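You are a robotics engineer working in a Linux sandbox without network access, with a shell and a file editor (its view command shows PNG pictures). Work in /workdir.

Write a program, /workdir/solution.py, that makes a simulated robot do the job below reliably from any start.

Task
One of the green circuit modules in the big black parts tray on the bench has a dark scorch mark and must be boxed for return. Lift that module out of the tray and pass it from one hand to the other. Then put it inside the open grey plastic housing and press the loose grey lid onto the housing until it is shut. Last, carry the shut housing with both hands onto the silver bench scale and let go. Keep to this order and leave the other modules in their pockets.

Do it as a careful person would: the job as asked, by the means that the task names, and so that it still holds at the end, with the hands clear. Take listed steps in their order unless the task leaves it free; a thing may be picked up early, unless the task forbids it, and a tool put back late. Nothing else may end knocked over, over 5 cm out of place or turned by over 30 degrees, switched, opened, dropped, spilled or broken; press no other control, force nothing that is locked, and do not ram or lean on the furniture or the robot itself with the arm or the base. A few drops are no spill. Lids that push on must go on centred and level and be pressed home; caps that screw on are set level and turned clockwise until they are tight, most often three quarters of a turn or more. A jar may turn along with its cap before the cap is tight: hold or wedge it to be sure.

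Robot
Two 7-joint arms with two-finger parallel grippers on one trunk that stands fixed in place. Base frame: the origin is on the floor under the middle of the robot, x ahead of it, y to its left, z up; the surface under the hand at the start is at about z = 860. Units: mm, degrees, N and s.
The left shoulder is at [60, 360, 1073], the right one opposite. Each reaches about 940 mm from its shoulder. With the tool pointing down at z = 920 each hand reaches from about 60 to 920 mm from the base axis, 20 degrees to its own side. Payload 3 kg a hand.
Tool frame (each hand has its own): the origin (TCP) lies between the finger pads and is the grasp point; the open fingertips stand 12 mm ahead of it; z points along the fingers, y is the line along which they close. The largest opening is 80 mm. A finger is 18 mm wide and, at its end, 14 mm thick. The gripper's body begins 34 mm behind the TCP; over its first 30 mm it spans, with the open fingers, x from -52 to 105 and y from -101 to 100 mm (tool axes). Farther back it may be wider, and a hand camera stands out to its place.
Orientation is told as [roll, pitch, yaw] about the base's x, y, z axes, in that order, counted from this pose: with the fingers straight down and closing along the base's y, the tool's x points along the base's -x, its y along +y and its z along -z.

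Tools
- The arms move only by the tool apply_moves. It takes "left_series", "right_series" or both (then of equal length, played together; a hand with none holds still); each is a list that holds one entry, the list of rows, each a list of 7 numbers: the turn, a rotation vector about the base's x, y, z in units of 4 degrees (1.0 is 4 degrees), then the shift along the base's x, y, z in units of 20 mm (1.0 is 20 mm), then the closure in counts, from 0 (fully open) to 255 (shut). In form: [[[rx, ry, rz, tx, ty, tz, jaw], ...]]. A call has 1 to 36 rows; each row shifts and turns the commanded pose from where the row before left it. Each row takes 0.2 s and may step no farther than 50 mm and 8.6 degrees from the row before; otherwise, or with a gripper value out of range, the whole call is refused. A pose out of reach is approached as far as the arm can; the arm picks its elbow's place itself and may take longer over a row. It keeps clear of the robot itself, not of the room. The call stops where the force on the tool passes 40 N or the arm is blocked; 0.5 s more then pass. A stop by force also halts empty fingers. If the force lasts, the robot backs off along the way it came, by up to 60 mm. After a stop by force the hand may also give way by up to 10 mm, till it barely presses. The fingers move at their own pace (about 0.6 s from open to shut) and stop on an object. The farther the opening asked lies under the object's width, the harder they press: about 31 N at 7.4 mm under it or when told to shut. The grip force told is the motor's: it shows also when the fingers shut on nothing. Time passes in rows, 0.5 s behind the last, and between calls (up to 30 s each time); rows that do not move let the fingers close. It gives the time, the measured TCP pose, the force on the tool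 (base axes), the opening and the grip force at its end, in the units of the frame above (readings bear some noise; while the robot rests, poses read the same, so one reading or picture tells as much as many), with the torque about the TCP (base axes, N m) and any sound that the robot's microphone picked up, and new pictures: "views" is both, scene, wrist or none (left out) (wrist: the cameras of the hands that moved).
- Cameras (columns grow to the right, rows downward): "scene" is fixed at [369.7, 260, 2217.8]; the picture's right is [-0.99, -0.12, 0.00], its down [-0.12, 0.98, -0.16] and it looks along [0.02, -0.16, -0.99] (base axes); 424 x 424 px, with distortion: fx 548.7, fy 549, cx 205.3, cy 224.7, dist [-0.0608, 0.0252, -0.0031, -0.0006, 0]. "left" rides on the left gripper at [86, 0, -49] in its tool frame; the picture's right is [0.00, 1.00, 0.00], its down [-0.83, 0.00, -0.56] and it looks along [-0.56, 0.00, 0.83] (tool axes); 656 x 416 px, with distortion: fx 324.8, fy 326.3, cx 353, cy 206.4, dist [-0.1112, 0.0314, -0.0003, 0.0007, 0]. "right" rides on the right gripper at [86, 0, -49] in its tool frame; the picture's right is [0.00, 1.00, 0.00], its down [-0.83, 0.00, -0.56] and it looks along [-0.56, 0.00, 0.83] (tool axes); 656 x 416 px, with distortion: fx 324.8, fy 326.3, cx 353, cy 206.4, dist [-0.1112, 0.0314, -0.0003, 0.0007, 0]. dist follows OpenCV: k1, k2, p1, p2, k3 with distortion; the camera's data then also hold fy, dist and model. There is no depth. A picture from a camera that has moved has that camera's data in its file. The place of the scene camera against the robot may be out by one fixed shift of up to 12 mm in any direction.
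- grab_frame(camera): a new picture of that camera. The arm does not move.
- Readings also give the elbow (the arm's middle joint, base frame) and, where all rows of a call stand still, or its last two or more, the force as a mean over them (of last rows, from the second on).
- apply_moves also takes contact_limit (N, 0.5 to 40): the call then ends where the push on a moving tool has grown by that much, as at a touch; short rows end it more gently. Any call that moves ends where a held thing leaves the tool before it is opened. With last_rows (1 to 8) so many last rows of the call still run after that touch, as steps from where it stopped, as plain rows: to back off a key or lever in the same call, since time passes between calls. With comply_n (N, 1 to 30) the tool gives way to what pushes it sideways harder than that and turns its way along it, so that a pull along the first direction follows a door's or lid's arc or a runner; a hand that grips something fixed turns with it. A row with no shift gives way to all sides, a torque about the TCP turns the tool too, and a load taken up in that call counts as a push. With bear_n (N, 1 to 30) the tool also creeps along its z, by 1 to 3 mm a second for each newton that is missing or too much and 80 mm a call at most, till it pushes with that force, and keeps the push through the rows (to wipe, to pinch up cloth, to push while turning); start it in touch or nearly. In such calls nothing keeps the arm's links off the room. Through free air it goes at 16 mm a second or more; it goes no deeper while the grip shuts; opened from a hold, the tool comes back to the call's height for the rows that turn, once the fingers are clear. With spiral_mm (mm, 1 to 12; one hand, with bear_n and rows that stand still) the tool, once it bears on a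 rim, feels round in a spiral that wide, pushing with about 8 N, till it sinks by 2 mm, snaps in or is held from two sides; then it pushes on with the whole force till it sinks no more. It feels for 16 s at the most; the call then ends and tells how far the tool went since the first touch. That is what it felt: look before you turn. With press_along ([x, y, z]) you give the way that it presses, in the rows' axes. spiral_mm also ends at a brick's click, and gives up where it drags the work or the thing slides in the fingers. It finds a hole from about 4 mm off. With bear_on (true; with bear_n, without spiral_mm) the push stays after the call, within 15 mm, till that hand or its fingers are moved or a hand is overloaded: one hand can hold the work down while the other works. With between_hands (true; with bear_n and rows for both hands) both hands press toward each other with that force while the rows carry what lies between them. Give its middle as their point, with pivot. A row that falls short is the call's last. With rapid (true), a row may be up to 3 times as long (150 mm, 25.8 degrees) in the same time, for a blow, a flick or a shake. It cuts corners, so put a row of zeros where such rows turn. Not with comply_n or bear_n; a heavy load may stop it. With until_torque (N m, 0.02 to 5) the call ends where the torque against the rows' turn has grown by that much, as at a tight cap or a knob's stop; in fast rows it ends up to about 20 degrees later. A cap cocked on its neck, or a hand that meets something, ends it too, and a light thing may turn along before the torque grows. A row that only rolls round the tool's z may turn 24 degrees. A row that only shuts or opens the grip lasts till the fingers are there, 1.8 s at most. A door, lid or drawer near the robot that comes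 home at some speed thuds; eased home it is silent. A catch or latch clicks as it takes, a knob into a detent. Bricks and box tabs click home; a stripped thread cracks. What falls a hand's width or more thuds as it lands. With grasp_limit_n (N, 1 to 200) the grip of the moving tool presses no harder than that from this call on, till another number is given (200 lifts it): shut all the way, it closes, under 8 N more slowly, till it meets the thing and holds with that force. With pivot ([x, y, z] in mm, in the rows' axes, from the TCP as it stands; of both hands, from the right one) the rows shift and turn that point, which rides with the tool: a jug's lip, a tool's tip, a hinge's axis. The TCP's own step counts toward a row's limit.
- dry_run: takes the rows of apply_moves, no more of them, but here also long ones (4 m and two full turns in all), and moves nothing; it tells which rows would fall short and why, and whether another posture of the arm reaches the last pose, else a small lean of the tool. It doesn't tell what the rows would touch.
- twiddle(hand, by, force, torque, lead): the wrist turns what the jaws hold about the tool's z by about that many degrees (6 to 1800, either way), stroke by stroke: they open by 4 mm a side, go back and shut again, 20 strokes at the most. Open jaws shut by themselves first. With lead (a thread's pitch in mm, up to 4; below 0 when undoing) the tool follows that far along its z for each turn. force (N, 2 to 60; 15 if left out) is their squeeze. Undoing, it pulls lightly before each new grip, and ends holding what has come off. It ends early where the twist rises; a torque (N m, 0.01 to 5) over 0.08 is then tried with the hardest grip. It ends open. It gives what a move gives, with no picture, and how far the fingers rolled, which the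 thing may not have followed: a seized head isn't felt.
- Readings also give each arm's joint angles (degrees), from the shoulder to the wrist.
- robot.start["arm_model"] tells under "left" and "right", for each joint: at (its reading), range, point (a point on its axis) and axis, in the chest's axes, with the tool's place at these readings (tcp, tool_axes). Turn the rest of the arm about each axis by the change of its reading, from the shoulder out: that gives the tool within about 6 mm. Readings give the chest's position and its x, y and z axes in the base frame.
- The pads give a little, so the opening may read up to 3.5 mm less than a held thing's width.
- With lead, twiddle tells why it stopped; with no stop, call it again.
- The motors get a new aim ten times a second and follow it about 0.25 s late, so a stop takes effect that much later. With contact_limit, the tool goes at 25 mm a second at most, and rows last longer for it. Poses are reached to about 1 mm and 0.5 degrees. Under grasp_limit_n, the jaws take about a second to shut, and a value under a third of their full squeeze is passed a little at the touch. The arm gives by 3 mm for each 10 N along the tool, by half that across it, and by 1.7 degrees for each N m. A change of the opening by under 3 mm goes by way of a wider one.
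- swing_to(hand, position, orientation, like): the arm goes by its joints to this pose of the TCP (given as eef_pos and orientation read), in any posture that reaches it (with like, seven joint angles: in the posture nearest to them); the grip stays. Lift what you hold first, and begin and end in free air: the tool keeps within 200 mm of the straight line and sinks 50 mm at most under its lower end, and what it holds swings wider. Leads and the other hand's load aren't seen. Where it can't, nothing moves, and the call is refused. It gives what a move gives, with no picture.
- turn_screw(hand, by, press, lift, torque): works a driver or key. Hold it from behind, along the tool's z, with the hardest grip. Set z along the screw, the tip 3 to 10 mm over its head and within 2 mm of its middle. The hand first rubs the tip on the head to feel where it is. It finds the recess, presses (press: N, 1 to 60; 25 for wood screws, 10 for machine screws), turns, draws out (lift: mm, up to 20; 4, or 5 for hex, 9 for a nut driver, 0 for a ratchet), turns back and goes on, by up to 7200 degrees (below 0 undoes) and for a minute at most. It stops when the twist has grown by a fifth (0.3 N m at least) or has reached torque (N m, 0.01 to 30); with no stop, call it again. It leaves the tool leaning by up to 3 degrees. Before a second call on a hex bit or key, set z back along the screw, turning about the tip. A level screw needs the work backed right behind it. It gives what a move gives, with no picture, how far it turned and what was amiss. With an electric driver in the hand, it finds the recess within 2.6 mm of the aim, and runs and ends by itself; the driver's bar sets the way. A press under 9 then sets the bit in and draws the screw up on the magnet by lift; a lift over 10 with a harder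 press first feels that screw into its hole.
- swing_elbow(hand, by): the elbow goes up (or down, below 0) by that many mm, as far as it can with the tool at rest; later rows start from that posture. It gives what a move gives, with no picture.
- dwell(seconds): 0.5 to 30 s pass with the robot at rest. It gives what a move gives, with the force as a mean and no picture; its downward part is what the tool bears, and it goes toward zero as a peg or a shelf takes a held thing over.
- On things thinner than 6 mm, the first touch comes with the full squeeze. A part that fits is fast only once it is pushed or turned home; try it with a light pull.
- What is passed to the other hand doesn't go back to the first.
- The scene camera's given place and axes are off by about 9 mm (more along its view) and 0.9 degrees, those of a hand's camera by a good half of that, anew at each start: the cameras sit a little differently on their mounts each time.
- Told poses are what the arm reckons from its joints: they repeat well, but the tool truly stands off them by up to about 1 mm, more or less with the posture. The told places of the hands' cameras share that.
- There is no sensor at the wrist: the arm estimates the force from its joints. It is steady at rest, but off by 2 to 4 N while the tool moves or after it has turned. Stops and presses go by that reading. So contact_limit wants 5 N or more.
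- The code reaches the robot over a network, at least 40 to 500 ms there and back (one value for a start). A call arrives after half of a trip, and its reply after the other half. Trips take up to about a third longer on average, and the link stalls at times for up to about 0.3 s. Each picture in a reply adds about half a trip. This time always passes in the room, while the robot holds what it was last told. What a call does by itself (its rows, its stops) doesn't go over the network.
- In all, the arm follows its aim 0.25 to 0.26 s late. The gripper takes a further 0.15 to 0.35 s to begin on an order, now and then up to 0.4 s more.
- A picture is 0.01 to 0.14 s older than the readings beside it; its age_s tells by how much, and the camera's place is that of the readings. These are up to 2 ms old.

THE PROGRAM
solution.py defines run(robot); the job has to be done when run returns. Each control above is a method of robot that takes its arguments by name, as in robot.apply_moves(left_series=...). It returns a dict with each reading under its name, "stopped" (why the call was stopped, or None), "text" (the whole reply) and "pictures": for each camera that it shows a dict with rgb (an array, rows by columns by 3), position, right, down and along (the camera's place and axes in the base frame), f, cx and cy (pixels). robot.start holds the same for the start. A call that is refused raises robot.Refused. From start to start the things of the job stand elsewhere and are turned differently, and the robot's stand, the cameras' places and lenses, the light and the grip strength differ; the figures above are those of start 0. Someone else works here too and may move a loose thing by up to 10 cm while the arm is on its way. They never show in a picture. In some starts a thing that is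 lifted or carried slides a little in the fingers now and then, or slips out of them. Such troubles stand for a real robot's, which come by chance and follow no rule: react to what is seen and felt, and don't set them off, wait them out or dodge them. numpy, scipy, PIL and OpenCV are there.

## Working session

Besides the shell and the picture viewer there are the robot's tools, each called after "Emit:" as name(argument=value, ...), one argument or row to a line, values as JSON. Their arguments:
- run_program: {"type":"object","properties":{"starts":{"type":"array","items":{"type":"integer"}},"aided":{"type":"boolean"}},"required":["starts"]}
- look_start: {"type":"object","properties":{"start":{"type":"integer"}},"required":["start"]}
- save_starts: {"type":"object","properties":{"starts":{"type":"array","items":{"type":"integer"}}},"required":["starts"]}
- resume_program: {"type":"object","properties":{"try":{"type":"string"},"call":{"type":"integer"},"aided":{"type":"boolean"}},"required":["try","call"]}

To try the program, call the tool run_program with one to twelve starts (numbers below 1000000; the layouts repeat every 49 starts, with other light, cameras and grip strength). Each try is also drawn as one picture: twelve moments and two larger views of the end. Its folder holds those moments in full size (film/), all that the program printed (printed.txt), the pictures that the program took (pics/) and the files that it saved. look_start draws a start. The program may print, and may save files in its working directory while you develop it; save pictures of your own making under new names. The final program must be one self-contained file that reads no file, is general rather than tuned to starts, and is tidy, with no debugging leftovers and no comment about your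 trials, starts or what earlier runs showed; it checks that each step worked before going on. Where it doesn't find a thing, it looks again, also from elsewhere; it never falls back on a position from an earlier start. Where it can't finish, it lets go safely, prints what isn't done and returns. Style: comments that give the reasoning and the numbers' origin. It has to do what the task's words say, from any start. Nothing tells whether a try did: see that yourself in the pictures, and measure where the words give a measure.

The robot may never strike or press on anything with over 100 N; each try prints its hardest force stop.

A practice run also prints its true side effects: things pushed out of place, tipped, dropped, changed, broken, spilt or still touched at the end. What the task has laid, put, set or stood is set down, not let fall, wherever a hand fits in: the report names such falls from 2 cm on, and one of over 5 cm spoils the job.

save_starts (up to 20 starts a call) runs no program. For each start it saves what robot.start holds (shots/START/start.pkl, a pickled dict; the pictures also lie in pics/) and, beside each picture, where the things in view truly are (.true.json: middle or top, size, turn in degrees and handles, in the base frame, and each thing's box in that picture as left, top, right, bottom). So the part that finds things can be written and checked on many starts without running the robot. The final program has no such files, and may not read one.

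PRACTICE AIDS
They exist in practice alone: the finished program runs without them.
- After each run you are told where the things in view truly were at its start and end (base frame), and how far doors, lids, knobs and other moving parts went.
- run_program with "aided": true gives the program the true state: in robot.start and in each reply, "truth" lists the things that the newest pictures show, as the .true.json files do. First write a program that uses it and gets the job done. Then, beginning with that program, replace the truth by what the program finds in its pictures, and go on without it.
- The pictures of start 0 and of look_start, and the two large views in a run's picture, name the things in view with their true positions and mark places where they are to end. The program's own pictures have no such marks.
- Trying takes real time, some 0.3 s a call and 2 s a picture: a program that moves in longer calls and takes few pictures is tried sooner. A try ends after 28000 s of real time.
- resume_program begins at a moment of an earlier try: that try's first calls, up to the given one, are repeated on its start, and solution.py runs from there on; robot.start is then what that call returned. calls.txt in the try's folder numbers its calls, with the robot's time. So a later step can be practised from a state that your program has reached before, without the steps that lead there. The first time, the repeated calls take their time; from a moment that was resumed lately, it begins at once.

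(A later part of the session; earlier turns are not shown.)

```bash
cd /workdir; cat src/p4_plan.py; sed -n 1,330p src/p5_job.py
```

```text
# ---------------------------------------------------------------- plans for a given layout

# Clearances: the least that will do, what to go ahead with, and what to aim for if there is a choice.
SCANT, ENOUGH, AMPLE = 3.0, 7.0, 13.0
CORNER_WIDTH = 30.0             # opening at which the pads meet the two walls of a corner
LIFT = 45.0                     # two-handed carry: well over the scale and its button, yet low
DRAWN = frame(5, 5)             # how far the housing is drawn along while the lid goes on
BOWS = (0, -35, -70)            # a way may bow toward the robot, to pass the tray's corner

Carry = namedtuple('Carry', 'grips way end')


def corner_grip(corner, lean):
    """The tool astride an upright corner of the housing, camera outward, leaning outward.

    The pads (18.5 high) stand proud of the fingers, so they reach the walls under the lid's skirt.
    That begins 31.5 up, and a pad that touched it would prise it off, so they end 3 or 4 lower.
    """
    sx, sy = ((1, 1), (-1, 1), (-1, -1), (1, -1))[corner % 4]
    inward = frame(sx * HOUSING[0], sy * HOUSING[1], 0, 225 + 90 * corner)
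    return inward @ frame(CORNER_WIDTH / 2, 0, 9 + lean / 8, 0, -lean) @ DOWN @ frame(9, 0, -12)


def carry_room(grips, poses, boxes):
    """Clearance of both hands that hold the housing at these poses, and of wrist from wrist."""
    tools = {hand: poses @ grips[hand] for hand in HANDS}
    least = np.minimum(*(room(hand, tools[hand], CORNER_WIDTH + 24, boxes) for hand in HANDS))
    for a, b in itertools.product(*(wrist_of(hand, tools[hand]) for hand in HANDS)):
        least = np.minimum(least, np.linalg.norm(a - b, axis=-1) - 140)     # two wrists' radii
    # The left hand stays on the left, or the arms would cross. The work lies on that side, so the
    # right arm can reach round in front of the left hand less well than the other way about.
    across = tools[LEFT][..., :2, 3] - tools[RIGHT][..., :2, 3]
    bearing = np.degrees(np.arctan2(across[..., 1], across[..., 0]))
    return np.where((bearing > 27) & (bearing < 135), least, -200.0)


def corner_grips(right_leans):
    """Pairs of opposite corners. Upright hands clear most; a little lean parts the wrists."""
    return [{LEFT: corner_grip(corner + 2, left), RIGHT: corner_grip(corner, right)}
            for right in right_leans for left in (8, 0) for corner in range(4)]


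def right_leans(scale):
    """Leaning outward adds to the right arm's reach, which a far scale calls for."""
    distance = np.linalg.norm((scale[:3, 3] - SHOULDER[RIGHT])[:2])
    return (8, 2, 16) if distance < 860 else (16, 26) if distance < 925 else (26,)


def plan_carry(housing, scale, boxes, wanted):
    """Grips and an end pose as near the scale's middle as the arms allow, or None."""
    shifts = [(0, 0)] + [(r * np.cos(a), r * np.sin(a))
                         for r in range(12, 110, 12) for a in np.arange(16) * np.pi / 8]
    options = [(np.hypot(*shift) + 0.15 * abs(turn), shift, turn)
               for shift in shifts for turn in range(-60, 61, 15)]
    options.sort(key=lambda option: option[0])
    costs = np.array([option[0] for option in options])
    ends = np.array([frame(*scale[:2, 3] + shift, scale[2, 3] + SCALE[2], yaw_of(housing) + turn)
                     for _, shift, turn in options])
    # The housing's weight must come well inside the plate, and none of it near the tare button.
    good = (np.abs((inv(scale) @ ends)[:, :2, 3]) < SCALE[:2] - 22).all(1)
    button = carry(inv(ends) @ scale, TARE_BUTTON[None])[:, 0, :2]
    good &= (np.abs(button) - HOUSING[:2]).max(1) > 22
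    ends, costs = ends[good], costs[good]
    others = [box for name, box in boxes.items() if name != 'scale']
    best, least_cost = None, np.inf
    for grips in corner_grips(right_leans(scale)):
        start = carry_room(grips, housing, boxes.values())
        if start < wanted:
            continue
        finish = carry_room(grips, ends, others)
        cost = costs + 2 * np.maximum(20 - np.minimum(start, finish), 0)
        for i in np.argsort(np.where(finish >= wanted, cost, np.inf))[:12]:
            if finish[i] < wanted or cost[i] >= least_cost:
                break
            for bow in BOWS:
                way = way_between(up(housing, LIFT), up(ends[i], LIFT - SCALE[2]), bow)
                if min(carry_room(grips, way, boxes.values()).min(),
                       clearance(way, outline(*LID[:2]), others).min()) >= wanted:
                    best, least_cost = Carry(grips, way, ends[i]), cost[i]
                    break
    return best


def work_room(poses, steps, scale, boxes):
    """The least clearance that these steps would have, for each of several poses of the housing."""
    lid_gone = [box for name, box in boxes.items() if name != 'lid']
    drawn = DRAWN if 'lid' in steps else np.eye(4)
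    rooms = {
        'module': lambda at: room(RIGHT, at @ SEAT @ NOTCH.pose, NOTCH.opening, boxes.values()),
        'lid': lambda at: np.minimum(room(RIGHT, up(at, SHUT) @ WINDOW.pose, WINDOW.opening, lid_gone),
                                     clearance(at, outline(*LID[:2] + 2), lid_gone)),
        'carry': lambda at: np.max([carry_room(grips, at @ drawn, lid_gone)
                                    for grips in corner_grips(right_leans(scale))], 0)}
    least = np.full(len(poses), 200.0)
    for step in steps:
        alive = least > 0
        least[alive] = np.minimum(least[alive], rooms[step](poses[alive]))
    return least


def handles(lid_on):
    """Grips by which one hand can slide the housing along the bench."""
    if not lid_on:      # a wall, over the module's parts and beside its connector
        places = ((28, 62.3, 0), (0, -62.3, 0), (49.3, 0, 90), (-49.3, 0, 90))
        return [Grip(tip(x, y, 24, yaw + flip), 24, 3.5) for x, y, yaw in places for flip in (0, 180)]
    return [grip._replace(pose=up(grip.pose, SHUT)) for grip in variants([0], *LID_GRIPS)]


def plan_slide(housing, steps, scale, boxes, edge, wanted):
    """The shortest slide along the bench that makes room for the steps: (grip, way) or None."""
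    x, y = housing[:2, 3]
    options = sorted((np.hypot(dx, dy) + 0.7 * abs(turn), dx, dy, turn)
                     for dx in range(-192, 61, 12) for dy in range(-156, 157, 12)
                     for turn in range(-90, 91, 10) if x + dx > edge + 55)
    footprint = outline(*HOUSING[:2], 5.0)
    halves = [np.eye(4), frame(yaw=180)] if 'module' in steps else [np.eye(4)]
    for first in range(0, len(options), 300):
        ends = np.array([frame(x + dx, y + dy, min(housing[2, 3], BENCH + 1), yaw_of(housing) + turn)
                         for _, dx, dy, turn in options[first:first + 300]])
        ends = ends[clearance(ends, footprint, boxes.values()) > wanted]
        work = np.max([work_room(ends @ half, steps, scale, boxes) for half in halves], 0)
        for end in ends[work >= wanted]:
            way = way_between(housing, end)
            free = clearance(way, footprint, boxes.values())
            if free.min() < min(ENOUGH, free[0] - 1):
                continue
            grips = handles(lid_on='lid' not in steps and 'module' not in steps)
            rooms = [room(LEFT, way @ grip.pose, grip.opening, boxes.values()).min() for grip in grips]
            if max(rooms) > ENOUGH:
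                return grips[np.argmax(rooms)], way
    return None


# ---------------------------------------------------------------- the job

PARK = {LEFT: tip(420, 530, 1100), RIGHT: tip(420, -500, 1100)}
PATIENCE = 16                           # setbacks after which the job is given up
INWARD = {LEFT: -1, RIGHT: 1}           # the way each wrist has most room to turn
CAMERA = np.array([86.0, 0.0, -49.0])   # in the tool frame; it looks 34 degrees toward the fingers

# How to look at each part: from how far and at what tilt (a lid glares from straight above), and
# how high over the bench it may lie.
Look = namedtuple('Look', 'distance tilt heights')
LOOKS = {'module': Look(210, 0, (49,)),
         'housing': Look(210, 0, (0,)),
         'lid': Look(210, 25, (STAND_HEIGHT + LID[2], LID[2])),
         'shut housing': Look(210, 25, (0, SCALE[2])),
         'scale': Look(300, 0, (0,))}
# Yaws and tilts of views from all round. The first three are steep enough to see into the housing.
ROUND = ((0, 0), (60, 20), (140, 20), (0, 35), (-60, 35), (-100, 35), (100, 40), (180, 35))
# Slack of a fit. From a slant the two edges of the housing's rim, 3 apart, are easily mixed up, so
# such a view only trims what the same camera has measured from above.
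NEAR, TRIM = (3, 3, 1.5, 1, 1, 2), (1.2, 1.2, 0.7, 0.3, 0.3, 0.6)

# Walls and floors. The tray's insert is 66 up; it is put lower, as fingers go down to 3 over it.
HOLLOW = {'tray': (26, 60), 'housing': (3, FLOOR)}

Hold = namedtuple('Hold', 'name grip sound')       # not sound once the thing has shifted in the grip


def view(target, distance, yaw, tilt):
    """The tool pose from which the camera sees the target, so many degrees off straight down.

    The target comes 5 degrees over the picture's middle, away from the fingers.
    """
    tool = frame(yaw=yaw, pitch=34 - tilt) @ DOWN
    sight = (frame(yaw=yaw, pitch=5 - tilt) @ DOWN)[:3, 2]
    return frame(*target - distance * sight - tool[:3, :3] @ CAMERA) @ tool


class Job:
    """Each step can be taken up again from whatever state a setback has left."""

    def __init__(self, robot):
        self.arms = Arms(robot)
        self.cameras = {hand: Camera(self.arms, hand) for hand in HANDS}
        self.at = {}                                # where each thing was last seen
        self.fixed = {}                             # boxes of the tray, the tester, the lid's stand
        self.edge = None                            # x of the bench's near edge
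        self.held = {hand: None for hand in HANDS}
        self.lifted = set()                         # things that have left their first place
        self.doubted = None                         # where the housing last failed to show
        self.aim = frame(z=SCALE[2])                # where on the scale the housing is to stand
        self.side = 'module'                        # 'module back' while it lies face down
        self.passed = False                         # whether the module has changed hands
        self.retries = 0                            # setbacks so far; each changes the views a little
        self.fumbles = 0                            # tries in a row to take hold of a thing
        self.steps = ['bearings', 'module', 'lid', 'carry']     # what is still to do

    @property
    def case(self):
        """The name that the housing goes by now."""
        return 'housing' if 'lid' in self.steps else 'shut housing'

    @property
    def eye(self):
        """The hand to look at the housing with: the right, which works at it, unless it is loaded."""
        return LEFT if self.held[RIGHT] else RIGHT

    # ------------------------------------------------------------ getting about

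    def boxes(self, *without):
        """All that stands on the bench."""
        boxes = dict(self.fixed, scale=Box(self.at['scale'], *SCALE[:2] - 15, 15, BENCH + SCALE[2] + 3))
        boxes[self.case] = Box(level(self.at[self.case]), *HOUSING[:2], 0, BENCH + HOUSING[2])
        if 'lid' in self.steps:
            boxes['lid'] = Box(level(self.at['lid']), *LID[:2], 0, self.at['lid'][2, 3])
        in_hand = [hold.name for hold in self.held.values() if hold]
        return {name: box for name, box in boxes.items() if name not in (*without, *in_hand)}

    def along_tray(self):
        """The x of the tray's front and the y of its two ends. The bench is at least that long."""
        tray = self.fixed['tray']
        (x, y), length = tray.pose[:2, 3], tray.half_y + tray.radius
        return x - tray.half_x - tray.radius, y - length, y + length

    def raised(self, hand, pose):
        """The pose lifted, if need be, till the gripper and what it holds can travel."""
        bottom = lowest(pose)
        if self.held[hand]:
            name, grip, _ = self.held[hand]
            bottom = min(bottom, carry(pose @ inv(grip.pose), MODELS[name].points)[:, 2].min() - 10)
        return up(pose, max(0, TRAVEL - bottom))

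    def fly(self, goals):
        """Up, across and down."""
        self.arms.move({hand: [self.raised(hand, self.arms.pose(hand)), self.raised(hand, goal), goal]
                        for hand, goal in goals.items()},
                       step=25 if any(self.held[hand] for hand in goals) else 45)

    def travel(self, hand, goal):
        """Flies there, once the other hand is out of the way."""
        self.park(OTHER[hand])
        if self.arms.wound(hand) > 70 and not self.held[hand]:
            self.park(hand)
        self.fly({hand: goal})

    def park(self, hand):
        pose = PARK[hand]
        if self.held[hand]:     # a load waits over the bench, not over the floor
            _, right_end, left_end = self.along_tray()
            y = left_end + 100 if hand == LEFT else right_end + 130
            pose = self.raised(hand, frame(self.edge + 130, y, BENCH, -90) @ self.held[hand].grip.pose)
        if apart(self.arms.pose(hand), pose)[0] > 20:
            self.fly({hand: pose})
        if not self.held[hand]:
            self.arms.unwind(hand)

    # ------------------------------------------------------------ looking

    def shot(self, hand):
        """A picture of what lies beyond the hand and its load."""
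        shot = self.cameras[hand].shot()
        if self.held[hand]:
            name, grip, _ = self.held[hand]
            shot.cover(self.arms.pose(hand) @ inv(grip.pose), MODELS[name].blocks)
        return shot

    def look_at(self, hand, target, distance, yaw, tilt):
        """A picture from this view, or from the nearest one to it that is in reach."""
        if self.held[hand]:
            distance, tilt = distance + 50, tilt + 15
        elif self.arms.width(hand) < 70:
            self.arms.jaws({hand: 80})
        for lean, turn in itertools.product((0, 15, 30, 45), (0, 30, -30)):
            pose = self.raised(hand, view(target, distance, (yaw + turn) * INWARD[hand], tilt + lean))
            if tilt + lean <= 60 and in_reach(hand, pose):
                with suppress(FellShort):       # a picture tells where it was taken from
                    self.travel(hand, pose)
                return self.shot(hand)
        return None

    def spot(self, name, shot, least):
        """Where a picture, if there is one, shows the thing. Only a module lies in the tray."""
        def allowed(pose):
            return pose[0, 3] > self.edge and (name == 'module' or clearance(
                frame(*pose[:2, 3], BENCH), np.zeros((1, 3)), [self.fixed['tray'], self.fixed['tester']]) > 25)
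        if not shot:
            return []
        if name == 'scale' and 'shut housing' in self.at:
            shot.cover(self.at['shut housing'], MODELS['shut housing'].blocks)
        heights = BENCH + np.array(LOOKS[name].heights)
        if name in self.at:
            heights = sorted(heights, key=lambda z: abs(z - self.at[name][2, 3]))
        return sightings(name, shot, heights, allowed, least)

    def hunches(self, hand, name):
        """Where a thing may be: where it was, then wherever it shows from high over the bench."""
        front, right_end, left_end = self.along_tray()
        xs = [(self.edge + front) / 2] + [front + 130, front + 330] * (name == 'module')
        places = [np.array([x, y, BENCH + 40]) for x in xs for y in np.arange(left_end + 100, right_end, -280)]
        first = {'module': (front + 130, left_end - 180), 'lid': (front - 100, right_end + 260)}
        first = first.get(name, (front - 100, left_end - 100))
        if name in self.at:
            first = self.at[name][:2, 3]
            yield self.at[name]
        yaw, tilt = ((0, 8), (35, 22), (80, 12))[self.retries % 3]
        for place in sorted(places, key=lambda place: np.linalg.norm(place[:2] - first)):
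            yield from self.spot(name, self.look_at(hand, place, 400, yaw, tilt), SLIGHT)[:2]

    def locate(self, hand, name):
        """Finds a thing that lies free, and measures it from close by."""
        distance, tilt, _ = LOOKS[name]
        # Glare and shadow change with the view, so each hunch is looked into from another side.
        aspects = itertools.cycle(((0, tilt), (60, tilt + 18), (120, abs(tilt - 12))))
        for pose, aspect in zip(self.hunches(hand, name), aspects):
            for _ in range(3):
                target = (pose @ frame(z=MODELS[name].face))[:3, 3]
                found = self.spot(name, self.look_at(hand, target, distance, *aspect), GOOD)
                if not found:
                    break
                moved, pose = apart(found[0], pose)[0], found[0]
                if moved < 35:      # else it lay too far out in the picture to be measured well
                    self.at[name] = facing(pose, self.at.get(name, pose)) if name == 'housing' else pose
                    return self.at[name]
        raise Setback(f'the {name} is nowhere to be seen')

    def inspect(self, hand, name):
        """Finds a part that has left the fingers, and so may lean on something or lie face down."""
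        sides = [name] + [side for side in ('module', 'module back') if 'module' in name and side != name]
        for shift in ((0, 0, 0), (-130, 0, 0), (0, 150, 0), (0, -150, 0)):     # it may have tumbled
            place = self.at[name][:3, 3] + shift
            for _ in range(2):
                views = filter(None, (self.look_at(hand, place, 240, *aspect) for aspect in ROUND))
                shots = list(itertools.islice(views, 3))
                if not shots:
                    break
                side, (pose, support) = name, confirm(name, self.at[name], shots)
                if support < GOOD:      # not as it was left
                    shots += views
                    for other in sides:
                        found = search(other, shots, place) if support < GOOD else (pose, support)
                        if found[1] > support:
                            side, (pose, support) = other, found
                if support > FAIR + 0.05:
                    self.at[side] = pose
                    if side == name:
                        return pose
                    self.side = side
                    self.lifted.add(side)
                    raise Setback('the module lies the other way up')
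                if not support:
                    break
                place = pose[:3, 3]     # a glimpse from the edge of the pictures is worth a second round
        raise Setback(f'the {name} is nowhere to be seen')

    def track(self, name, shots, slack):
        """Checks that a thing is still about where it was, and measures it anew."""
        pose, support = fit(MODELS[name], self.at[name], shots, slack)
        if support < FAIR:
            raise Setback(f'the {name} is not where it was')
        self.at[name] = pose
        return pose

    def check_housing(self):
        """A last look before the module is given up, in case someone has just moved the housing.

        From so low a neighbour may hide it, so the same place is not doubted twice.
        """
        housing = self.at['housing']
        if self.doubted is None or apart(self.doubted, housing)[0] > 8:
            if fit(MODELS['housing'], housing, [self.shot(RIGHT)], TRIM)[1] < SLIGHT:
                self.doubted = housing
                raise Setback('the housing is not where it was')

    def in_hand(self, hand, shot, model, slack, least):
        """Where the held thing is. It may have slid, most easily by pivoting between the pads."""
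        tool, grip = self.arms.pose(hand), self.held[hand].grip
        fits = [fit(MODELS[model], tool @ frame(pitch=pivot) @ inv(grip.pose), [shot], slack)
                for pivot in (0, -2, 2, -5, 5, -9, 9)]
        # A large pivot is rare, so it has to earn its place: 0.01 more support for each degree.
        pose, support = max(fits, key=lambda pair: pair[1] - 0.01 * apart(pair[0] @ grip.pose, tool)[1])
        if support < least:
            self.distrust(hand)
        return pose

    def distrust(self, hand):
        """Calls for the load to be laid down and gripped afresh."""
        self.held[hand] = self.held[hand]._replace(sound=False)
        raise Setback(f'the {self.held[hand].name} has shifted in the {hand} hand')

    def check_room(self, goal):
        """A load that sits askew in the right hand calls for a pose that the plan has not cleared."""
        grip = self.held[RIGHT].grip
        if room(RIGHT, goal, grip.opening, self.boxes('housing').values()) < 0:
            self.distrust(RIGHT)

    def get_bearings(self):
        """Learns the bench, the cameras' places on their mounts, and where the things are."""
        for x, y in ((450, 300), (500, 400), (420, 200)):
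            overview = self.look_at(LEFT, np.array([x, y, BENCH]), 480, 0, 8)
            if overview and furniture(overview):
                break
        else:
            raise Setback('the tray and the tester cannot be made out')
        self.edge, self.fixed = furniture(overview)
        for hand in (hand for hand in HANDS if self.cameras[hand].mount is None):
            housing = self.locate(hand, 'housing')
            shots = [self.look_at(hand, up(housing, HOUSING[2])[:3, 3], *aspect)
                     for aspect in ((210, 0, 0), (200, 40, 0), (210, 80, 0), (250, 0, 30), (250, 165, 25))]
            self.cameras[hand].mount = find_mount([shot for shot in shots if shot], housing)
        overview.aim(self.cameras[LEFT].mount)
        self.edge, self.fixed = furniture(overview) or (self.edge, self.fixed)
        # The lid lies on a roll of tape, 115 across, whose middle is within 20 of its own.
        self.fixed['stand'] = Box(level(self.locate(RIGHT, 'lid')), 0, 20, 58, BENCH + STAND_HEIGHT)
        self.locate(LEFT, 'scale')

    # ------------------------------------------------------------ taking hold and letting go

    def note_losses(self):
        """A thing that has left the fingers lies somewhere under where it was."""
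        for hand, hold in self.held.items():
            if hold and self.arms.width(hand) < 2:
                pose = level(self.arms.pose(hand) @ inv(hold.grip.pose))
                self.at[hold.name] = up(pose, min(0, BENCH + 55 - pose[2, 3]))
                self.held[hand] = None

    def check_hold(self, hand):
        name = self.held[hand].name
        self.note_losses()
        if not self.held[hand]:
            raise Setback(f'the {name} has slipped out of the {hand} hand')

    def shut_on(self, hand, name, grip):
        """Shuts the jaws (or spreads them), and undoes that unless they stop where they should."""
        self.arms.jaws({hand: 0 if grip.width < grip.opening else grip.width + 7})
        if abs(self.arms.width(hand) - grip.width) > 3:
            self.arms.jaws({hand: grip.opening})
            raise Setback(f'the {hand} hand has missed the {name}')
        self.held[hand] = Hold(name, grip, True)

    def grasp(self, hand, name, grip, hover):
        """Comes down on a thing that has just been located, after a last look from close by."""
        self.arms.jaws({hand: grip.opening})
        self.travel(hand, up(self.at[name] @ frame(z=28) @ grip.pose, hover - 28))
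        shot = self.shot(hand)
        thing = self.track(name, [shot], NEAR) if squareness(shot, self.at[name]) > 0.6 else self.at[name]
        self.arms.move({hand: [thing @ frame(z=28) @ grip.pose]}, step=15)
        if self.arms.feel({hand: [thing @ frame(z=20) @ grip.pose, thing @ grip.pose]}) > 4.5:
            raise Setback(f'the fingers met something on their way to the {name}')
        self.shut_on(hand, name, grip)

    def let_go(self, hand, rise=45):
        self.check_hold(hand)
        (name, grip, _), self.held[hand] = self.held[hand], None
        self.at[name] = level(self.arms.pose(hand) @ inv(grip.pose))
        self.arms.jaws({hand: grip.opening})
        self.arms.move({hand: [up(self.arms.pose(hand), rise)]}, step=12)

    def around(self, name):
        """The boxes round a loose part. The tray or the housing is hollow if the part lies in it."""
        boxes = [Box(np.eye(4), 2000, 2000, 0, BENCH - 3)]      # fingers go down to 1 over the bench
        for other, box in self.boxes(name).items():
            inside = clearance(frame(*self.at[name][:2, 3], BENCH), np.zeros((1, 3)), [box]) < 0
            boxes += hollow(box, *HOLLOW[other]) if inside and other in HOLLOW else [box]
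        return boxes

    def shove(self, hand, name):
        """Draws a part off what it leans on or lies against, with the fingertips on its middle."""
        pose, boxes = self.at[name], self.around(name)
        shifts = np.array([frame(55 * np.cos(a), 55 * np.sin(a)) for a in np.arange(16) * np.pi / 8])
```

```bash
cd /workdir; sed -n 331,730p src/p5_job.py
```

```text
        ends = shifts @ frame(*pose[:2, 3], BENCH, yaw_of(pose))
        walls = [box for box in boxes if box.top > carry(pose, MODELS[name].points)[:, 2].min() + 5]
        # Of the ways that leave it in the open and over the bench, the one downhill.
        merit = np.minimum(clearance(ends, outline(43, 56), walls), 40) + shifts[:, :2, 3] @ pose[:2, 2]
        shift = shifts[np.argmax(np.where(ends[:, 0, 3] > self.edge + 60, merit, -np.inf))]
        middle = (pose @ frame(z=MODELS[name].face))[:3, 3]
        touch = max((tip(*middle, yaw, pitch) for pitch in (0, 20, 40) for yaw in range(0, 360, 30)),
                    key=lambda tool: min(room(hand, np.array([up(tool, 10), shift @ tool]), 0, boxes).min(), 12))
        self.arms.jaws({hand: 0})
        self.travel(hand, up(touch, 35))
        if self.arms.feel({hand: [up(touch, -8)]}) > 1:
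            here = self.arms.pose(hand)
            self.arms.play(self.arms.rows({hand: [here, shift @ here]}, 2), bear_n=8, contact_limit=18)

    def take_up(self, hand, name, grips):
        """Lifts a thing by the first of the grips if that has room, else by the best of the others."""
        pose = self.inspect(hand, name) if name in self.lifted else self.locate(hand, name)
        way = np.array([pose, pose @ frame(z=28)])
        rooms = np.array([room(hand, way @ grip.pose, grip.opening, self.around(name)).min() for grip in grips])
        if name in self.lifted and (rooms.max() < 0 or self.fumbles % 5 == 4):
            self.fumbles += 1
            self.shove(hand, name)
            raise Setback(f'there was no room to take hold of the {name}')
        # The more upright the hand, in the room and on the thing, the surer its hold.
        merit = np.minimum(rooms, 12) + [0.05 * (tilt_of(pose @ grip.pose) + tilt_of(grip.pose)) for grip in grips]
        merit[0] += 100 * (rooms[0] > 0)
        choices = [grips[i] for i in np.argsort(-merit) if rooms[i] >= min(0, rooms.max())]
        self.fumbles += 1
        self.grasp(hand, name, choices[(self.fumbles - 1) // 2 % len(choices)], hover=65)      # each gets two tries
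        self.fumbles = 0
        self.lifted.add(name)
        self.arms.move({hand: [up(self.arms.pose(hand), 25)]}, step=6)
        self.check_hold(hand)

    def bare_spot(self, hand, grips):
        """A pose on the bench near by, where a part and the hand at all these grips have room."""
        front, right_end, left_end = self.along_tray()
        spots = np.array([frame(x, y, BENCH, yaw) for x in np.arange(self.edge + 75, front - 60, 25)
                          for y in np.arange(right_end + 70, left_end, 25) for yaw in range(0, 360, 30)])
        boxes = self.boxes().values()
        free = np.min([clearance(spots, outline(*LID[:2]), boxes),
                       *(room(hand, spots @ grip.pose, grip.opening, boxes) for grip in grips)], 0)
        distance = np.linalg.norm(spots[:, :3, 3] - self.arms.pose(hand)[:3, 3], axis=1)
        return spots[np.argmax(np.minimum(free, 20) - 0.01 * distance)]

    def set_down(self, hand, next_grip):
        """Lays the load on the bench, where the next grip will have room."""
        name, grip, _ = self.held[hand]
        underside = {'module': 0, 'module back': 20, 'lid': LID[2]}[name]
        goal = up(self.bare_spot(hand, [grip, next_grip]), underside) @ grip.pose
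        self.travel(hand, up(goal, 40))
        self.arms.feel({hand: [up(goal, -1)]})
        self.let_go(hand)

    def pick(self, hand, name, grip):
        """Sees to it that the hand holds the thing by this very grip."""
        if not self.held[hand]:
            self.take_up(hand, name, [grip, *SPARE_GRIPS[name]])
        if self.held[hand].grip is not grip or not self.held[hand].sound:
            self.set_down(hand, grip)
            self.take_up(hand, name, [grip])

    # ------------------------------------------------------------ making room

    def slide_needed(self):
        """A slide that makes room at the housing, or None if it can stay where it is."""
        housing, scale, boxes = level(self.at[self.case]), self.at['scale'], self.boxes(self.case)
        # Till the module is in, either end of the housing can be the connector's.
        halves = np.array([housing, housing @ frame(yaw=180)][:2 if 'module' in self.steps else 1])
        # Room for all steps at once saves a later slide; in a tight spot, take them one by one.
        trials = [(self.steps[:count], ENOUGH) for count in range(len(self.steps), 0, -1)]
        for steps, wanted in [*trials, (self.steps[:1], SCANT)]:
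            work = work_room(halves, steps, scale, boxes)
            if work.max() >= wanted:
                self.at[self.case] = self.at[self.case] @ frame(yaw=180 * work.argmax())
                return None
            slide = (plan_slide(housing, steps, scale, boxes, self.edge, wanted + AMPLE - ENOUGH)
                     or plan_slide(housing, steps, scale, boxes, self.edge, wanted + 2))
            if slide:
                return slide
        raise Setback('there is no room to work at the housing')

    def make_room(self):
        """Slides the housing along the bench, if it stands too near something for the hands."""
        for _ in range(3):
            slide = self.slide_needed()
            if not slide:
                return
            grip, way = slide
            self.grasp(LEFT, self.case, grip, hover=90)
            # Bearing down by a millimetre (3 N) keeps the housing on the bench.
            short = self.arms.feel({LEFT: [up(pose @ grip.pose, -1) for pose in way[1:]]}, limit=15)
            self.let_go(LEFT)
            if short > 6:       # it has met something, so the neighbours may have been moved
                self.locate(LEFT, 'scale')
            self.locate(self.eye, self.case)
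        raise Setback('the housing will not go where there is room')

    # ------------------------------------------------------------ the module

    def turn_over(self, hand, next_grip):
        """Turns the module face up, like a page.

        The hand swings it over till it stands on its far edge at 64 degrees; the camera, which is
        then underneath, allows no more. There the grip is eased, so that the module can pivot
        between the pads while it is lowered about that edge and the hand comes upright.
        """
        def tool(angle):
            # The arc is 2 wider than the pads' distance from the edge, which is drawn, not pushed.
            pads = (frame(y=-56, roll=angle) @ frame(-16, 98, 5))[:3, 3]
            return tip(*pads, -90, -60 * (angle - 8) / 56) @ frame(z=12)
        arc = np.array([tool(angle) for angle in range(64, 7, -8)])
        spot = self.bare_spot(hand, [TAB._replace(pose=pose) for pose in arc[::7]] + [next_grip])
        # In mid-swing the module hangs 96 straight down.
        here = self.arms.pose(hand)
        self.arms.move({hand: [up(here, TRAVEL + 100 - here[2, 3])]}, step=15)
        self.travel(hand, up(spot @ arc[0], TRAVEL + 100 - (spot @ arc[0])[2, 3]))
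        self.arms.move({hand: [up(spot @ arc[0], 25)]}, step=12)
        self.arms.feel({hand: [spot @ arc[0]]})
        self.check_hold(hand)
        self.arms.jaws({hand: 0}, squeeze=6)
        self.arms.play(self.arms.rows({hand: [self.arms.pose(hand), *spot @ arc[1:]]}, 4))
        self.held[hand], self.side, self.at['module'] = None, 'module', spot
        self.arms.jaws({hand: TAB.opening})
        self.arms.move({hand: [up(self.arms.pose(hand), 45)]}, step=12)

    def pick_module(self, hand, grip):
        if self.side == 'module back':
            self.pick(hand, self.side, TAB)
            self.turn_over(hand, grip)
        self.pick(hand, 'module', grip)

    def pass_over(self):
        """The right hand takes the module from the left, low over the barest part of the bench."""
        # Farther left than y = 120, the right arm comes too near the left one.
        spots = np.array([frame(x, y, BENCH + 85, -90) for x in np.arange(self.edge + 80, 560, 20)
                          for y in range(-140, 121, 20)])
        boxes, board = self.boxes().values(), outline(43, 56)
        free = np.min([clearance(spots, board, boxes), room(LEFT, spots @ CONNECTOR.pose, CONNECTOR.opening, boxes),
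                       room(RIGHT, spots @ NOTCH.pose, NOTCH.opening, boxes)], 0)
        bare = np.minimum(clearance(up(spots, -85), board, boxes), 40)
        spot = spots[np.argmax(10 * np.minimum(free, 20) + bare - 0.05 * np.abs(spots[:, 1, 3] - 20))]
        self.travel(LEFT, spot @ CONNECTOR.pose)
        self.arms.jaws({RIGHT: NOTCH.opening})
        outlook = spot @ view(np.array([0, -10, 10]), 210, 180, 55)
        self.fly({RIGHT: outlook})
        self.check_hold(LEFT)
        module = self.in_hand(LEFT, self.shot(RIGHT), 'module', (2, 2, 2, 2.5, 3, 2), SLIGHT)
        entry = module @ frame(50, 0, 12) @ NOTCH.pose
        self.arms.move({RIGHT: [entry]}, step=20)
        try:
            # The open jaws clear the board by only 3 a side, so they are aimed again from here.
            module, _ = fit(MODELS['module side'], module, [self.shot(RIGHT)], (1, 1, 1, 0.7, 0.7, 0.5))
            if self.arms.feel({RIGHT: [module @ frame(32) @ NOTCH.pose, module @ NOTCH.pose]}) > 3:
                raise Setback('the right fingers met something on their way to the module')
            self.shut_on(RIGHT, 'module', NOTCH)
        except Setback:
            self.arms.move({RIGHT: [module @ frame(32) @ NOTCH.pose, entry, outlook]}, step=12)
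            raise
        self.passed, self.held[LEFT] = True, None
        self.arms.jaws({LEFT: CONNECTOR.opening})
        self.arms.move({LEFT: [module @ frame(-30, 0, 25) @ CONNECTOR.pose,
                               module @ frame(-70, 0, 60) @ CONNECTOR.pose]}, step=12)
        self.check_hold(RIGHT)

    def put_module_in(self):
        self.travel(RIGHT, up(self.at['housing'] @ SEAT @ NOTCH.pose, 80))
        # From 65 away a millimetre is five pixels, so even the true pose finds little support.
        module = self.in_hand(RIGHT, self.cameras[RIGHT].shot(), 'module side', (2, 1.5, 2, 1, 3, 1), 0.22)
        goal = self.track('housing', [self.shot(RIGHT)], TRIM) @ SEAT @ inv(module) @ self.arms.pose(RIGHT)
        self.check_room(goal)
        self.arms.move({RIGHT: [up(goal, 48)]}, step=12)
        # A touch within 12 of the goal is the floor: the rim would be met some 30 sooner.
        if self.arms.feel({RIGHT: [up(goal, 40), up(goal, -0.5)]}, limit=5) > 12:
            raise Setback('the module met the housing on its way in')
        self.check_housing()
        self.let_go(RIGHT)
        self.at['module'] = up(self.at['housing'], FLOOR)

    def module_is_in(self):
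        module = self.inspect(RIGHT, 'module')
        if module[2, 3] > BENCH + FLOOR + 5 or tilt_of(module) > 4:
            return False
        self.at['housing'] = facing(self.locate(RIGHT, 'housing'), module)
        return apart(module, up(self.at['housing'], FLOOR))[0] < 10

    def box_module(self):
        if not self.passed:
            if 'module' not in self.lifted:
                self.locate(RIGHT, 'housing')
                self.make_room()
            self.pick_module(LEFT, CONNECTOR)
            self.pass_over()
        elif not self.held[RIGHT] and self.side == 'module' and self.module_is_in():
            return
        else:       # once passed, the module stays with the right hand
            self.pick_module(RIGHT, NOTCH)
            self.locate(LEFT, 'housing')
            self.make_room()
        self.put_module_in()
        if not self.module_is_in():
            raise Setback('the module does not lie in the housing')

    # ------------------------------------------------------------ the lid

    def put_lid_on(self):
        """The lid fits within a millimetre, so the housing is made to line itself up.

        The corner farthest from the hand goes down first, 3.5 wide of the walls, while the rest of
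        the skirt (7 deep) is still over them. It is drawn against both walls, and draws the
        housing along by some 5 while the lid comes level.
        """
        self.travel(RIGHT, self.at['housing'] @ frame(0, -60, SHUT + 85) @ WINDOW.pose)
        lid = self.in_hand(RIGHT, self.cameras[RIGHT].shot(), 'lid', (2, 2, 2, 2.5, 2, 1), FAIR)
        grip = inv(lid) @ self.arms.pose(RIGHT)
        shut = up(level(self.track('housing', [self.shot(RIGHT)], TRIM)), SHUT + 0.8)
        corner = frame(-52, -65, -LID[2])
        tilted = corner @ twist([0, 0, 0, 2.5, -3.1, 0]) @ inv(corner)
        hooked = shut @ frame(-3.5, -3.5, 2.2) @ tilted @ grip
        self.check_room(shut @ grip)
        self.arms.move({RIGHT: [up(hooked, 85), up(hooked, 18)]}, step=15)
        if self.arms.feel({RIGHT: [up(hooked, 12), hooked]}) > 3:
            raise Setback('the lid met the housing too soon')
        self.arms.move({RIGHT: [shut @ frame(4, 4, 2.2) @ tilted @ grip]}, step=2)
        self.arms.move({RIGHT: [shut @ frame(6, 6, 1.5) @ grip]}, step=1)
        if self.arms.feel({RIGHT: [shut @ frame(6, 6, -9) @ grip]}, step=1) < 2:
            raise Setback('there is no housing under the lid')
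        self.let_go(RIGHT, rise=25)
        self.at['housing'] = self.at['housing'] @ DRAWN
        self.at['lid'] = up(level(self.at['housing']), SHUT)

    def press_lid(self, ground):
        """Presses on the lid's middle till it snaps (at some 8 N). Tells how proud it then stands."""
        press = frame(*self.at['lid'][:2, 3], ground + SHUT, yaw_of(self.at['lid'])) @ tip(0, 0, 0, -90, 18)
        self.arms.jaws({RIGHT: 0})
        if apart(self.arms.pose(RIGHT), press)[0] > 90:
            self.travel(RIGHT, up(press, 30))
        for force in (18, 32):
            self.arms.move({RIGHT: [up(press, 18)]}, step=15)
            self.arms.feel({RIGHT: [up(press, -14)]}, limit=force)
            proud = lowest(self.arms.pose(RIGHT), 0) - ground - SHUT
            if self.arms.sound == 'snap' or abs(proud) > 4:
                break
        self.arms.move({RIGHT: [up(press, 40)]}, step=15)
        return proud

    def shut_lid(self):
        if 'lid' not in self.lifted:
            self.make_room()
            self.pick(RIGHT, 'lid', WINDOW)
        elif self.held[RIGHT] or self.arms.sound != 'snap':
            self.pick(RIGHT, 'lid', WINDOW)
            self.locate(LEFT, 'housing')
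            self.make_room()
        if self.held[RIGHT]:
            self.put_lid_on()
        proud = self.press_lid(BENCH)
        if self.arms.sound != 'snap' and abs(proud) > 2:    # perched on the walls, it stands 6 proud
            raise Setback('the lid is not shut')
        self.at['shut housing'] = up(level(self.at['lid']), -SHUT)

    # ------------------------------------------------------------ onto the scale

    def corners_held(self):
        """For each hand, whether it holds. The pads meet a corner at 16 to 28; on nothing they shut."""
        return [8 < self.arms.width(hand) < CORNER_WIDTH + 8 for hand in HANDS]

    def scale_is_under(self, housing, hands):
        shots = [self.shot(hand) for hand in hands]
        for shot in shots:
            shot.cover(housing, MODELS['shut housing'].blocks)
        return fit(MODELS['scale'], self.at['scale'], shots, NEAR)[1] > FAIR

    def carry_over(self):
        housing, boxes = self.at['shut housing'], self.boxes('shut housing')
        plan = (plan_carry(level(housing), self.at['scale'], boxes, ENOUGH)
                or plan_carry(level(housing), self.at['scale'], boxes, SCANT))
        if not plan:
            raise Setback('there is no way to carry the housing to the scale')

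        def tools(*poses):
            return {hand: [pose @ plan.grips[hand] for pose in poses] for hand in HANDS}

        def bear(*poses, step):
            """Rows from the planned pose, not the measured one: the arms give under the squeeze."""
            return not self.arms.play(self.arms.rows(tools(*poses), step)) and all(self.corners_held())

        def here():
            return level(self.arms.pose(RIGHT) @ inv(plan.grips[RIGHT]))
        self.aim = inv(self.at['scale']) @ plan.end
        open_wide = {hand: CORNER_WIDTH + 24 for hand in HANDS}
        self.arms.jaws(open_wide)
        self.park(RIGHT)        # the two arms will be close, so both set out from a good posture
        self.travel(RIGHT, up(housing, 95) @ plan.grips[RIGHT] @ frame(25))
        self.fly({LEFT: up(housing, 95) @ plan.grips[LEFT] @ frame(25)})
        housing = level(self.track('shut housing', [self.shot(hand) for hand in HANDS], NEAR))
        self.arms.move(tools(up(housing, 50)), step=15)
        if self.arms.feel(tools(up(housing, 42), housing)) > 3:
            raise Setback('the fingers met something beside the housing')
        # The slanting walls wedge the hands apart. At 12 N the jaws hold ten times the weight.
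        self.arms.jaws({hand: 0 for hand in HANDS}, squeeze=12)
        way = [up(housing, LIFT), *plan.way[1:]]
        if all(self.corners_held()) and self.arms.sound != 'pop' and bear(housing, way[0], step=8):
            if bear(*way, step=16) and self.scale_is_under(way[-1], HANDS) and self.arms.sound != 'pop':
                bear(way[-1], plan.end, step=3)
            elif all(self.corners_held()):      # back, to look for the scale or to see to the lid
                reached = np.argmin([apart(here(), pose)[0] for pose in way])
                if bear(here(), *way[reached::-1], step=16):
                    bear(way[0], housing, step=3)
        if any(self.corners_held()) and here()[2, 3] > BENCH + SCALE[2] + 5:    # stopped in mid-air
            self.arms.feel({hand: [up(self.arms.pose(hand), BENCH - here()[2, 3])] for hand in HANDS}, limit=8)
        self.at['shut housing'] = here()
        self.arms.jaws(open_wide)
        self.arms.move({hand: [up(self.arms.pose(hand), 60)] for hand in HANDS}, step=8)
        self.fly(PARK)

    def is_on_scale(self):
        """Whether the housing stands flat on the plate, where it was meant to. Both are seen anew."""
        housing = self.locate(LEFT, 'shut housing')
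        if housing[2, 3] < BENCH + SCALE[2] / 2 or not self.scale_is_under(housing, [LEFT]):
            self.locate(LEFT, 'scale')
        off = inv(self.at['scale'] @ self.aim) @ housing
        return np.hypot(*off[:2, 3]) < 14 and abs(off[2, 3]) < SCALE[2] / 3 and tilt_of(off) < 4

    def keep_shut(self):
        """Presses the lid home again if it was heard to come open."""
        if self.arms.sound == 'pop':
            housing = self.locate(RIGHT, 'shut housing')
            self.at['lid'] = up(housing, SHUT)
            self.press_lid(BENCH + SCALE[2] * (housing[2, 3] > BENCH + SCALE[2] / 2))
        if self.arms.sound == 'pop':
            raise Setback('the lid has come open')

    def weigh(self):
        self.keep_shut()
        if not self.is_on_scale():
            self.make_room()
            self.carry_over()
            self.keep_shut()
            if not self.is_on_scale():
                raise Setback('the housing does not stand on the scale')
        self.fly(PARK)

    # ------------------------------------------------------------ setbacks

    def back_off(self):
        """Lifts both hands by the same height, so that neither runs into the other."""
        self.note_losses()
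        if self.held[LEFT] and self.held[LEFT].name == self.case:
            self.let_go(LEFT)
        poses = {hand: self.arms.pose(hand) for hand in HANDS}
        rise = max(self.raised(hand, pose)[2, 3] - pose[2, 3] for hand, pose in poses.items())
        self.arms.play(self.arms.rows({hand: [pose, up(pose, rise + 1)] for hand, pose in poses.items()}, 12))
        self.note_losses()

    def start_over(self, again):
        """After a setback. The same one again may lie with the grip, so that is then renewed."""
        self.retries += 1
        self.back_off()
        if again and self.held[RIGHT]:
            self.held[RIGHT] = self.held[RIGHT]._replace(sound=False)

    def give_up(self):
        for hand in HANDS:
            if self.held[hand]:
                self.set_down(hand, self.held[hand].grip)
        self.fly(PARK)


def run(robot):
    job = Job(robot)
    work = {'bearings': (job.get_bearings, 'finding the parts'),
            'module': (job.box_module, 'passing the module and putting it in the housing'),
            'lid': (job.shut_lid, 'shutting the lid'),
            'carry': (job.weigh, 'carrying the housing onto the scale')}
    setbacks = []
    while len(setbacks) < PATIENCE + 3:     # three more goes at letting go safely
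        try:
            if setbacks:
                job.start_over(again=setbacks[-2:-1] == setbacks[-1:])
            while job.steps and len(setbacks) < PATIENCE:
                work[job.steps[0]][0]()
                job.steps.pop(0)
            if job.steps:
                job.give_up()
            break
        except (Setback, robot.Refused) as why:
            print('Setback:', why)
            setbacks.append(str(why))
    if job.steps:
        print('Not done:', '; '.join(work[step][1] for step in job.steps))
```

Emit:
resume_program(
  try="024_start197",
  call=86,
  aided=true,
)

```text
start 197: the program ran to its end; ended at 476 s after 42 calls; force stops 0; side effects: mod is still touched; picture: runs/025_start197/film.png
truly, at the start (base frame, mm): scorched control module middle [834.0, 37.0, 924.0], turned 0.0 degrees; module housing middle [518.0, -77.0, 879.0], turned 164.0 degrees; bench scale middle [594.0, 249.0, 869.0], turned 33.0 degrees; housing lid middle [600.0, -230.0, 913.0], turned -90.0 degrees; duct tape middle [580.0, -230.0, 884.0], turned -90.0 degrees; bench scale tare button middle [687.0, 207.0, 879.0], slid to -0.0 (shut 0.0, open 2.0); control module middle [834.0, -284.0, 924.0], turned 0.0 degrees; yellow lot label middle [752.0, 62.0, 906.0], turned -90.0 degrees; green test button middle [795.0, 367.0, 921.0], slid to -0.0 (shut 0.0, open 4.0); control module middle [834.0, -443.0, 924.0], turned 0.0 degrees
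truly, at the end (base frame, mm): scorched control module middle [837.0, 22.0, 958.0], turned 0.0 degrees; module housing middle [518.0, -77.0, 879.0], turned 164.0 degrees; bench scale middle [594.0, 249.0, 869.0], turned 33.0 degrees; yellow lot label middle [752.0, 62.0, 906.0], turned -90.0 degrees; control module middle [937.0, -123.0, 924.0], turned 0.0 degrees; control module middle [1040.0, 36.0, 924.0], turned 0.0 degrees; green test button middle [795.0, 367.0, 921.0], slid to -0.0 (shut 0.0, open 4.0); control module middle [1143.0, 36.0, 924.0], turned 0.0 degrees; control module middle [834.0, -284.0, 924.0], turned 0.0 degrees; housing lid middle [600.0, -230.0, 913.0], turned -90.0 degrees; bench parts tray middle [1040.0, -203.0, 912.0], turned 0.0 degrees; duct tape middle [580.0, -230.0, 884.0], turned -90.0 degrees; control module middle [1143.0, -123.0, 924.0], turned 0.0 degrees; sprung test probes middle [935.0, 444.0, 935.0], slid to -0.0 (shut 0.0, open 5.0); tester lid middle [946.0, 445.0, 963.0], turned to 0.0 degrees (shut 0.0, open 100.0); control module middle [1041.0, -284.0, 924.0], turned 0.0 degrees
truly, parts that move: bench scale tare button slides from 0 (shut) to 2 (open) mm: -0 at the start, -0 to -0 on the way, -0 at the end; green test button slides from 0 (shut) to 4 (open) mm: -0 at the start, -0 to -0 on the way, -0 at the end; right bench drawer slides from 0 (shut) to 220 (open) mm: 0 at the start, 0 to 0 on the way, 0 at the end; tester power switch turns from 0 (shut) to 90 (open) degrees: 0 at the start, 0 to 0 on the way, 0 at the end; tester lid turns from 0 (shut) to 100 (open) degrees: 0 at the start, 0 to 0 on the way, 0 at the end; sprung test probes slides from 0 (shut) to 5 (open) mm: -0 at the start, -0 to -0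 on the way, -0 at the end
Setback: there was no room to take hold of the module
reached pass_over
```

```bash
cd /workdir; python3 tools/ev.py '025_*'; cat runs/025_start197/log.txt | cut -c1-260 | tail -80
```

```text
== 025_start197
92 confirm module q0.00 err [-77. -70.4 -18.9] yaw 1.5 tilt 1.3/38
102 SEARCH module 7 Q0.54 e [-0.6 1.2 0.2] yaw 0.6 tilt 36.5/38 cpu 90
105 t383 pick_module.pick.take_up.shove.feel 18 l [798, 40, 968] F[1, 1, 2] w0 STOP row 12 (left hand): touch
106 t390 pick_module.pick.take_up.shove 28 l [859, 35, 946] F[0, 1, 3] w0 STOP row 28 (left hand): touch
PRINT Setback: there was no room to take hold of the module
115 confirm module q0.00 err [-37.6 -10.6 17. ] yaw -39.6 tilt 32.7/10
121 SEARCH module 6 Q0.60 e [-0.1 1.5 -0.3] yaw 0.7 tilt 10/10 cpu 77
121 GRIP module [-28. 43. 20.] w 15.6 pitch 14 lean 18
cpu 170.828423937
87 t303 box_module.pick_module.pick.take_up.inspect.look_at.travel.move 11 l [676, 36, 1078] F[-3, -2, 0] w80.1 J[-9, 41, 54, 74, -30, 84, 43]  
88 PIC left box_module.pick_module.pick.take_up.inspect.look_at  | module ([803.0, 37.0, 948.0], -43.0, 38) | housing ([518.0, -77.0, 879.0], 164.0, 0) | scale ([594.0, 249.0, 869.0], 33.0, 0) | lid ([600.0, -230.0, 913.0], -90.0, 0) | tape ([580.0, -230.0, 88
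89 t308 box_module.pick_module.pick.take_up.inspect.look_at.travel.move 14 l [694, 26, 1078] F[-2, -1, 2] w80.1 J[2, 51, 57, 58, -50, 99, -44]  
90 PIC left box_module.pick_module.pick.take_up.inspect.look_at  
91 t312 box_module.pick_module.pick.take_up.inspect.look_at.travel.move 9 l [687, 30, 1079] F[-5, -1, 1] w80.1 J[-14, 46, 69, 79, -57, 84, -85]  
92 PIC left box_module.pick_module.pick.take_up.inspect.look_at  
    confirm module q0.00 err [-77.  -70.4 -18.9] yaw 1.5 tilt 1.3/38
93 t318 box_module.pick_module.pick.take_up.inspect.look_at.travel.move 21 l [662, 36, 1075] F[-3, -1, -1] w80.1 J[-13, 36, 56, 84, -31, 76, 45]  
94 PIC left box_module.pick_module.pick.take_up.inspect.look_at  
95 t322 box_module.pick_module.pick.take_up.inspect.look_at.travel.move 9 l [678, 8, 1076] F[0, 1, 0] w80.1 J[0, 37, 43, 74, -26, 78, 103]  
96 PIC left box_module.pick_module.pick.take_up.inspect.look_at  
97 t328 box_module.pick_module.pick.take_up.inspect.look_at.travel.move 23 l [703, 81, 1071] F[-3, 0, 2] w80.1 J[-24, 50, 72, 79, -42, 80, -56]  
98 PIC left box_module.pick_module.pick.take_up.inspect.look_at  
99 t333 box_module.pick_module.pick.take_up.inspect.look_at.travel.park.move 15 l [419, 530, 1112] F[-4, -1, 0] w80.1 J[-139, 52, 128, 138, -39, 82, 9]  
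100 swing_to box_module.pick_module.pick.take_up.inspect.look_at.travel.park.unwind time: 337.6
left_eef_pos: [419.3, 530.4, 1112.0]
left_orientation: [-0.1, 0.0, 0.4]
left_contact_force: [-1.1, -0.6, 0.8]
left_ft_torque: [-0.24, -0.18, -0.22]
left_gripper_width: 80.1
left_grip_force
101 t344 box_module.pick_module.pick.take_up.inspect.look_at.travel.move 25 l [726, 35, 1075] F[-5, 1, 3] w80.1 J[14, 41, 19, 59, -12, 83, -149]  
102 PIC left box_module.pick_module.pick.take_up.inspect.look_at  
    SEARCH module 7 Q0.54 e [-0.6  1.2  0.2] yaw 0.6 tilt 36.5/38 cpu 90
103 t377 box_module.pick_module.pick.take_up.shove.jaws 6 l [726, 35, 1074] F[-5, 0, 2] w0.0 J[14, 41, 19, 59, -12, 82, -149]  
104 t380 box_module.pick_module.pick.take_up.shove.travel.move 9 l [797, 40, 991] F[-5, -1, 2] w0.0 J[6, 44, 23, 75, -18, 44, -178]  
105 t383 box_module.pick_module.pick.take_up.shove.feel 18 l [798, 40, 968] F[1, 1, 2] w0.0 J[6, 45, 23, 76, -19, 42, -178] STOP stopped in row 12 (left hand): the force on the tool changed by as much as was asked; the commanded pose now l 
106 t390 box_module.pick_module.pick.take_up.shove 28 l [859, 35, 946] F[0, 1, 3] w0.0 J[12, 65, 22, 43, -19, 55, -184] STOP stopped in row 28 (left hand): the force on the tool changed by as much as was asked; the commanded pose now l 
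PRINT Setback: there was no room to take hold of the module
107 t392 start_over.back_off 6 l [859, 35, 1004] F[0, 0, 0] w0.0 J[14, 64, 22, 35, -18, 63, -184] r [420, -500, 1175] F[1, -1, 0] w80.1 J[4, -34, -20, 134, -11, 78, -11]  
STATE 107
108 t395 box_module.pick_module.pick.take_up.inspect.look_at.jaws 6 l [859, 34, 1005] F[0, 1, -1] w80.1 J[14, 64, 22, 35, -18, 63, -184]  
109 t396 box_module.pick_module.pick.take_up.inspect.look_at.travel.park.move 2 r [420, -500, 1112] F[-2, -2, 2] w80.1 J[3, -33, -21, 142, -12, 69, -11]  
110 t403 box_module.pick_module.pick.take_up.inspect.look_at.travel.move 30 l [733, 38, 1088] F[3, 0, 0] w80.1 J[33, 31, -9, 75, 0, 64, 26]  
111 PIC left box_module.pick_module.pick.take_up.inspect.look_at  | module ([836.0, 22.0, 933.0], 0.0, 10) 
112 t407 box_module.pick_module.pick.take_up.inspect.look_at.travel.move 10 l [758, 102, 1083] F[2, -1, -2] w80.1 J[14, 29, 5, 80, 10, 60, -46]  
113 PIC left box_module.pick_module.pick.take_up.inspect.look_at  
114 t412 box_module.pick_module.pick.take_up.inspect.look_at.travel.move 17 l [784, 36, 1100] F[0, 1, 0] w80.1 J[19, 43, 12, 54, -18, 72, -138]  
115 PIC left box_module.pick_module.pick.take_up.inspect.look_at  
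    confirm module q0.00 err [-37.6 -10.6  17. ] yaw -39.6 tilt 32.7/10
116 t419 box_module.pick_module.pick.take_up.inspect.look_at.travel.move 24 l [723, 38, 1083] F[3, 1, -1] w80.1 J[36, 26, -10, 85, -3, 54, 29]  
117 PIC left box_module.pick_module.pick.take_up.inspect.look_at  
118 t422 box_module.pick_module.pick.take_up.inspect.look_at.travel.move 6 l [730, 0, 1082] F[3, 1, -1] w80.1 J[43, 37, -18, 67, -3, 69, 60]  
119 PIC left box_module.pick_module.pick.take_up.inspect.look_at  
120 t427 box_module.pick_module.pick.take_up.inspect.look_at.travel.move 16 l [778, 82, 1094] F[1, -1, 1] w80.1 J[18, 44, 4, 51, 2, 81, -50]  
121 PIC left box_module.pick_module.pick.take_up.inspect.look_at  
    SEARCH module 6 Q0.60 e [-0.1  1.5 -0.3] yaw 0.7 tilt 10.0/10 cpu 77
    GRIP module [-28.  43.  20.] w 15.6 pitch 14 lean 18
122 t461 box_module.pick_module.pick.take_up.grasp.jaws 6 l [778, 82, 1094] F[2, 0, -1] w30.4 J[18, 44, 3, 51, 2, 81, -49]  
123 t465 box_module.pick_module.pick.take_up.grasp.travel.move 13 l [803, 74, 1005] F[4, 1, 0] w30.4 J[25, 40, -7, 75, 10, 48, 17]  
124 PIC left box_module.pick_module.pick.take_up.grasp  
    track module q0.66 err [-1.3  1.7  0.8] yaw 1.0 tilt 9.7/10 moved [-1.3  0.1  1.2  0.2  0.6  0.4]
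125 t467 box_module.pick_module.pick.take_up.grasp.move 5 l [803, 73, 970] F[2, 1, 0] w30.4 J[26, 42, -7, 76, 10, 44, 17]  
126 t471 box_module.pick_module.pick.take_up.grasp.feel 13 l [802, 68, 942] F[3, -1, 0] w30.4 J[26, 45, -6, 77, 11, 42, 17]  
127 t474 box_module.pick_module.pick.take_up.grasp.shut_on.jaws 6 l [802, 68, 942] F[2, -1, 1] w15.9 J[26, 44, -6, 77, 11, 42, 17]  
128 t476 box_module.pick_module.pick.take_up.move 5 l [802, 68, 967] F[2, -2, 0] w15.9 J[26, 43, -6, 76, 10, 44, 18]  
REACHED pass_over
cpu 170.828423937
```

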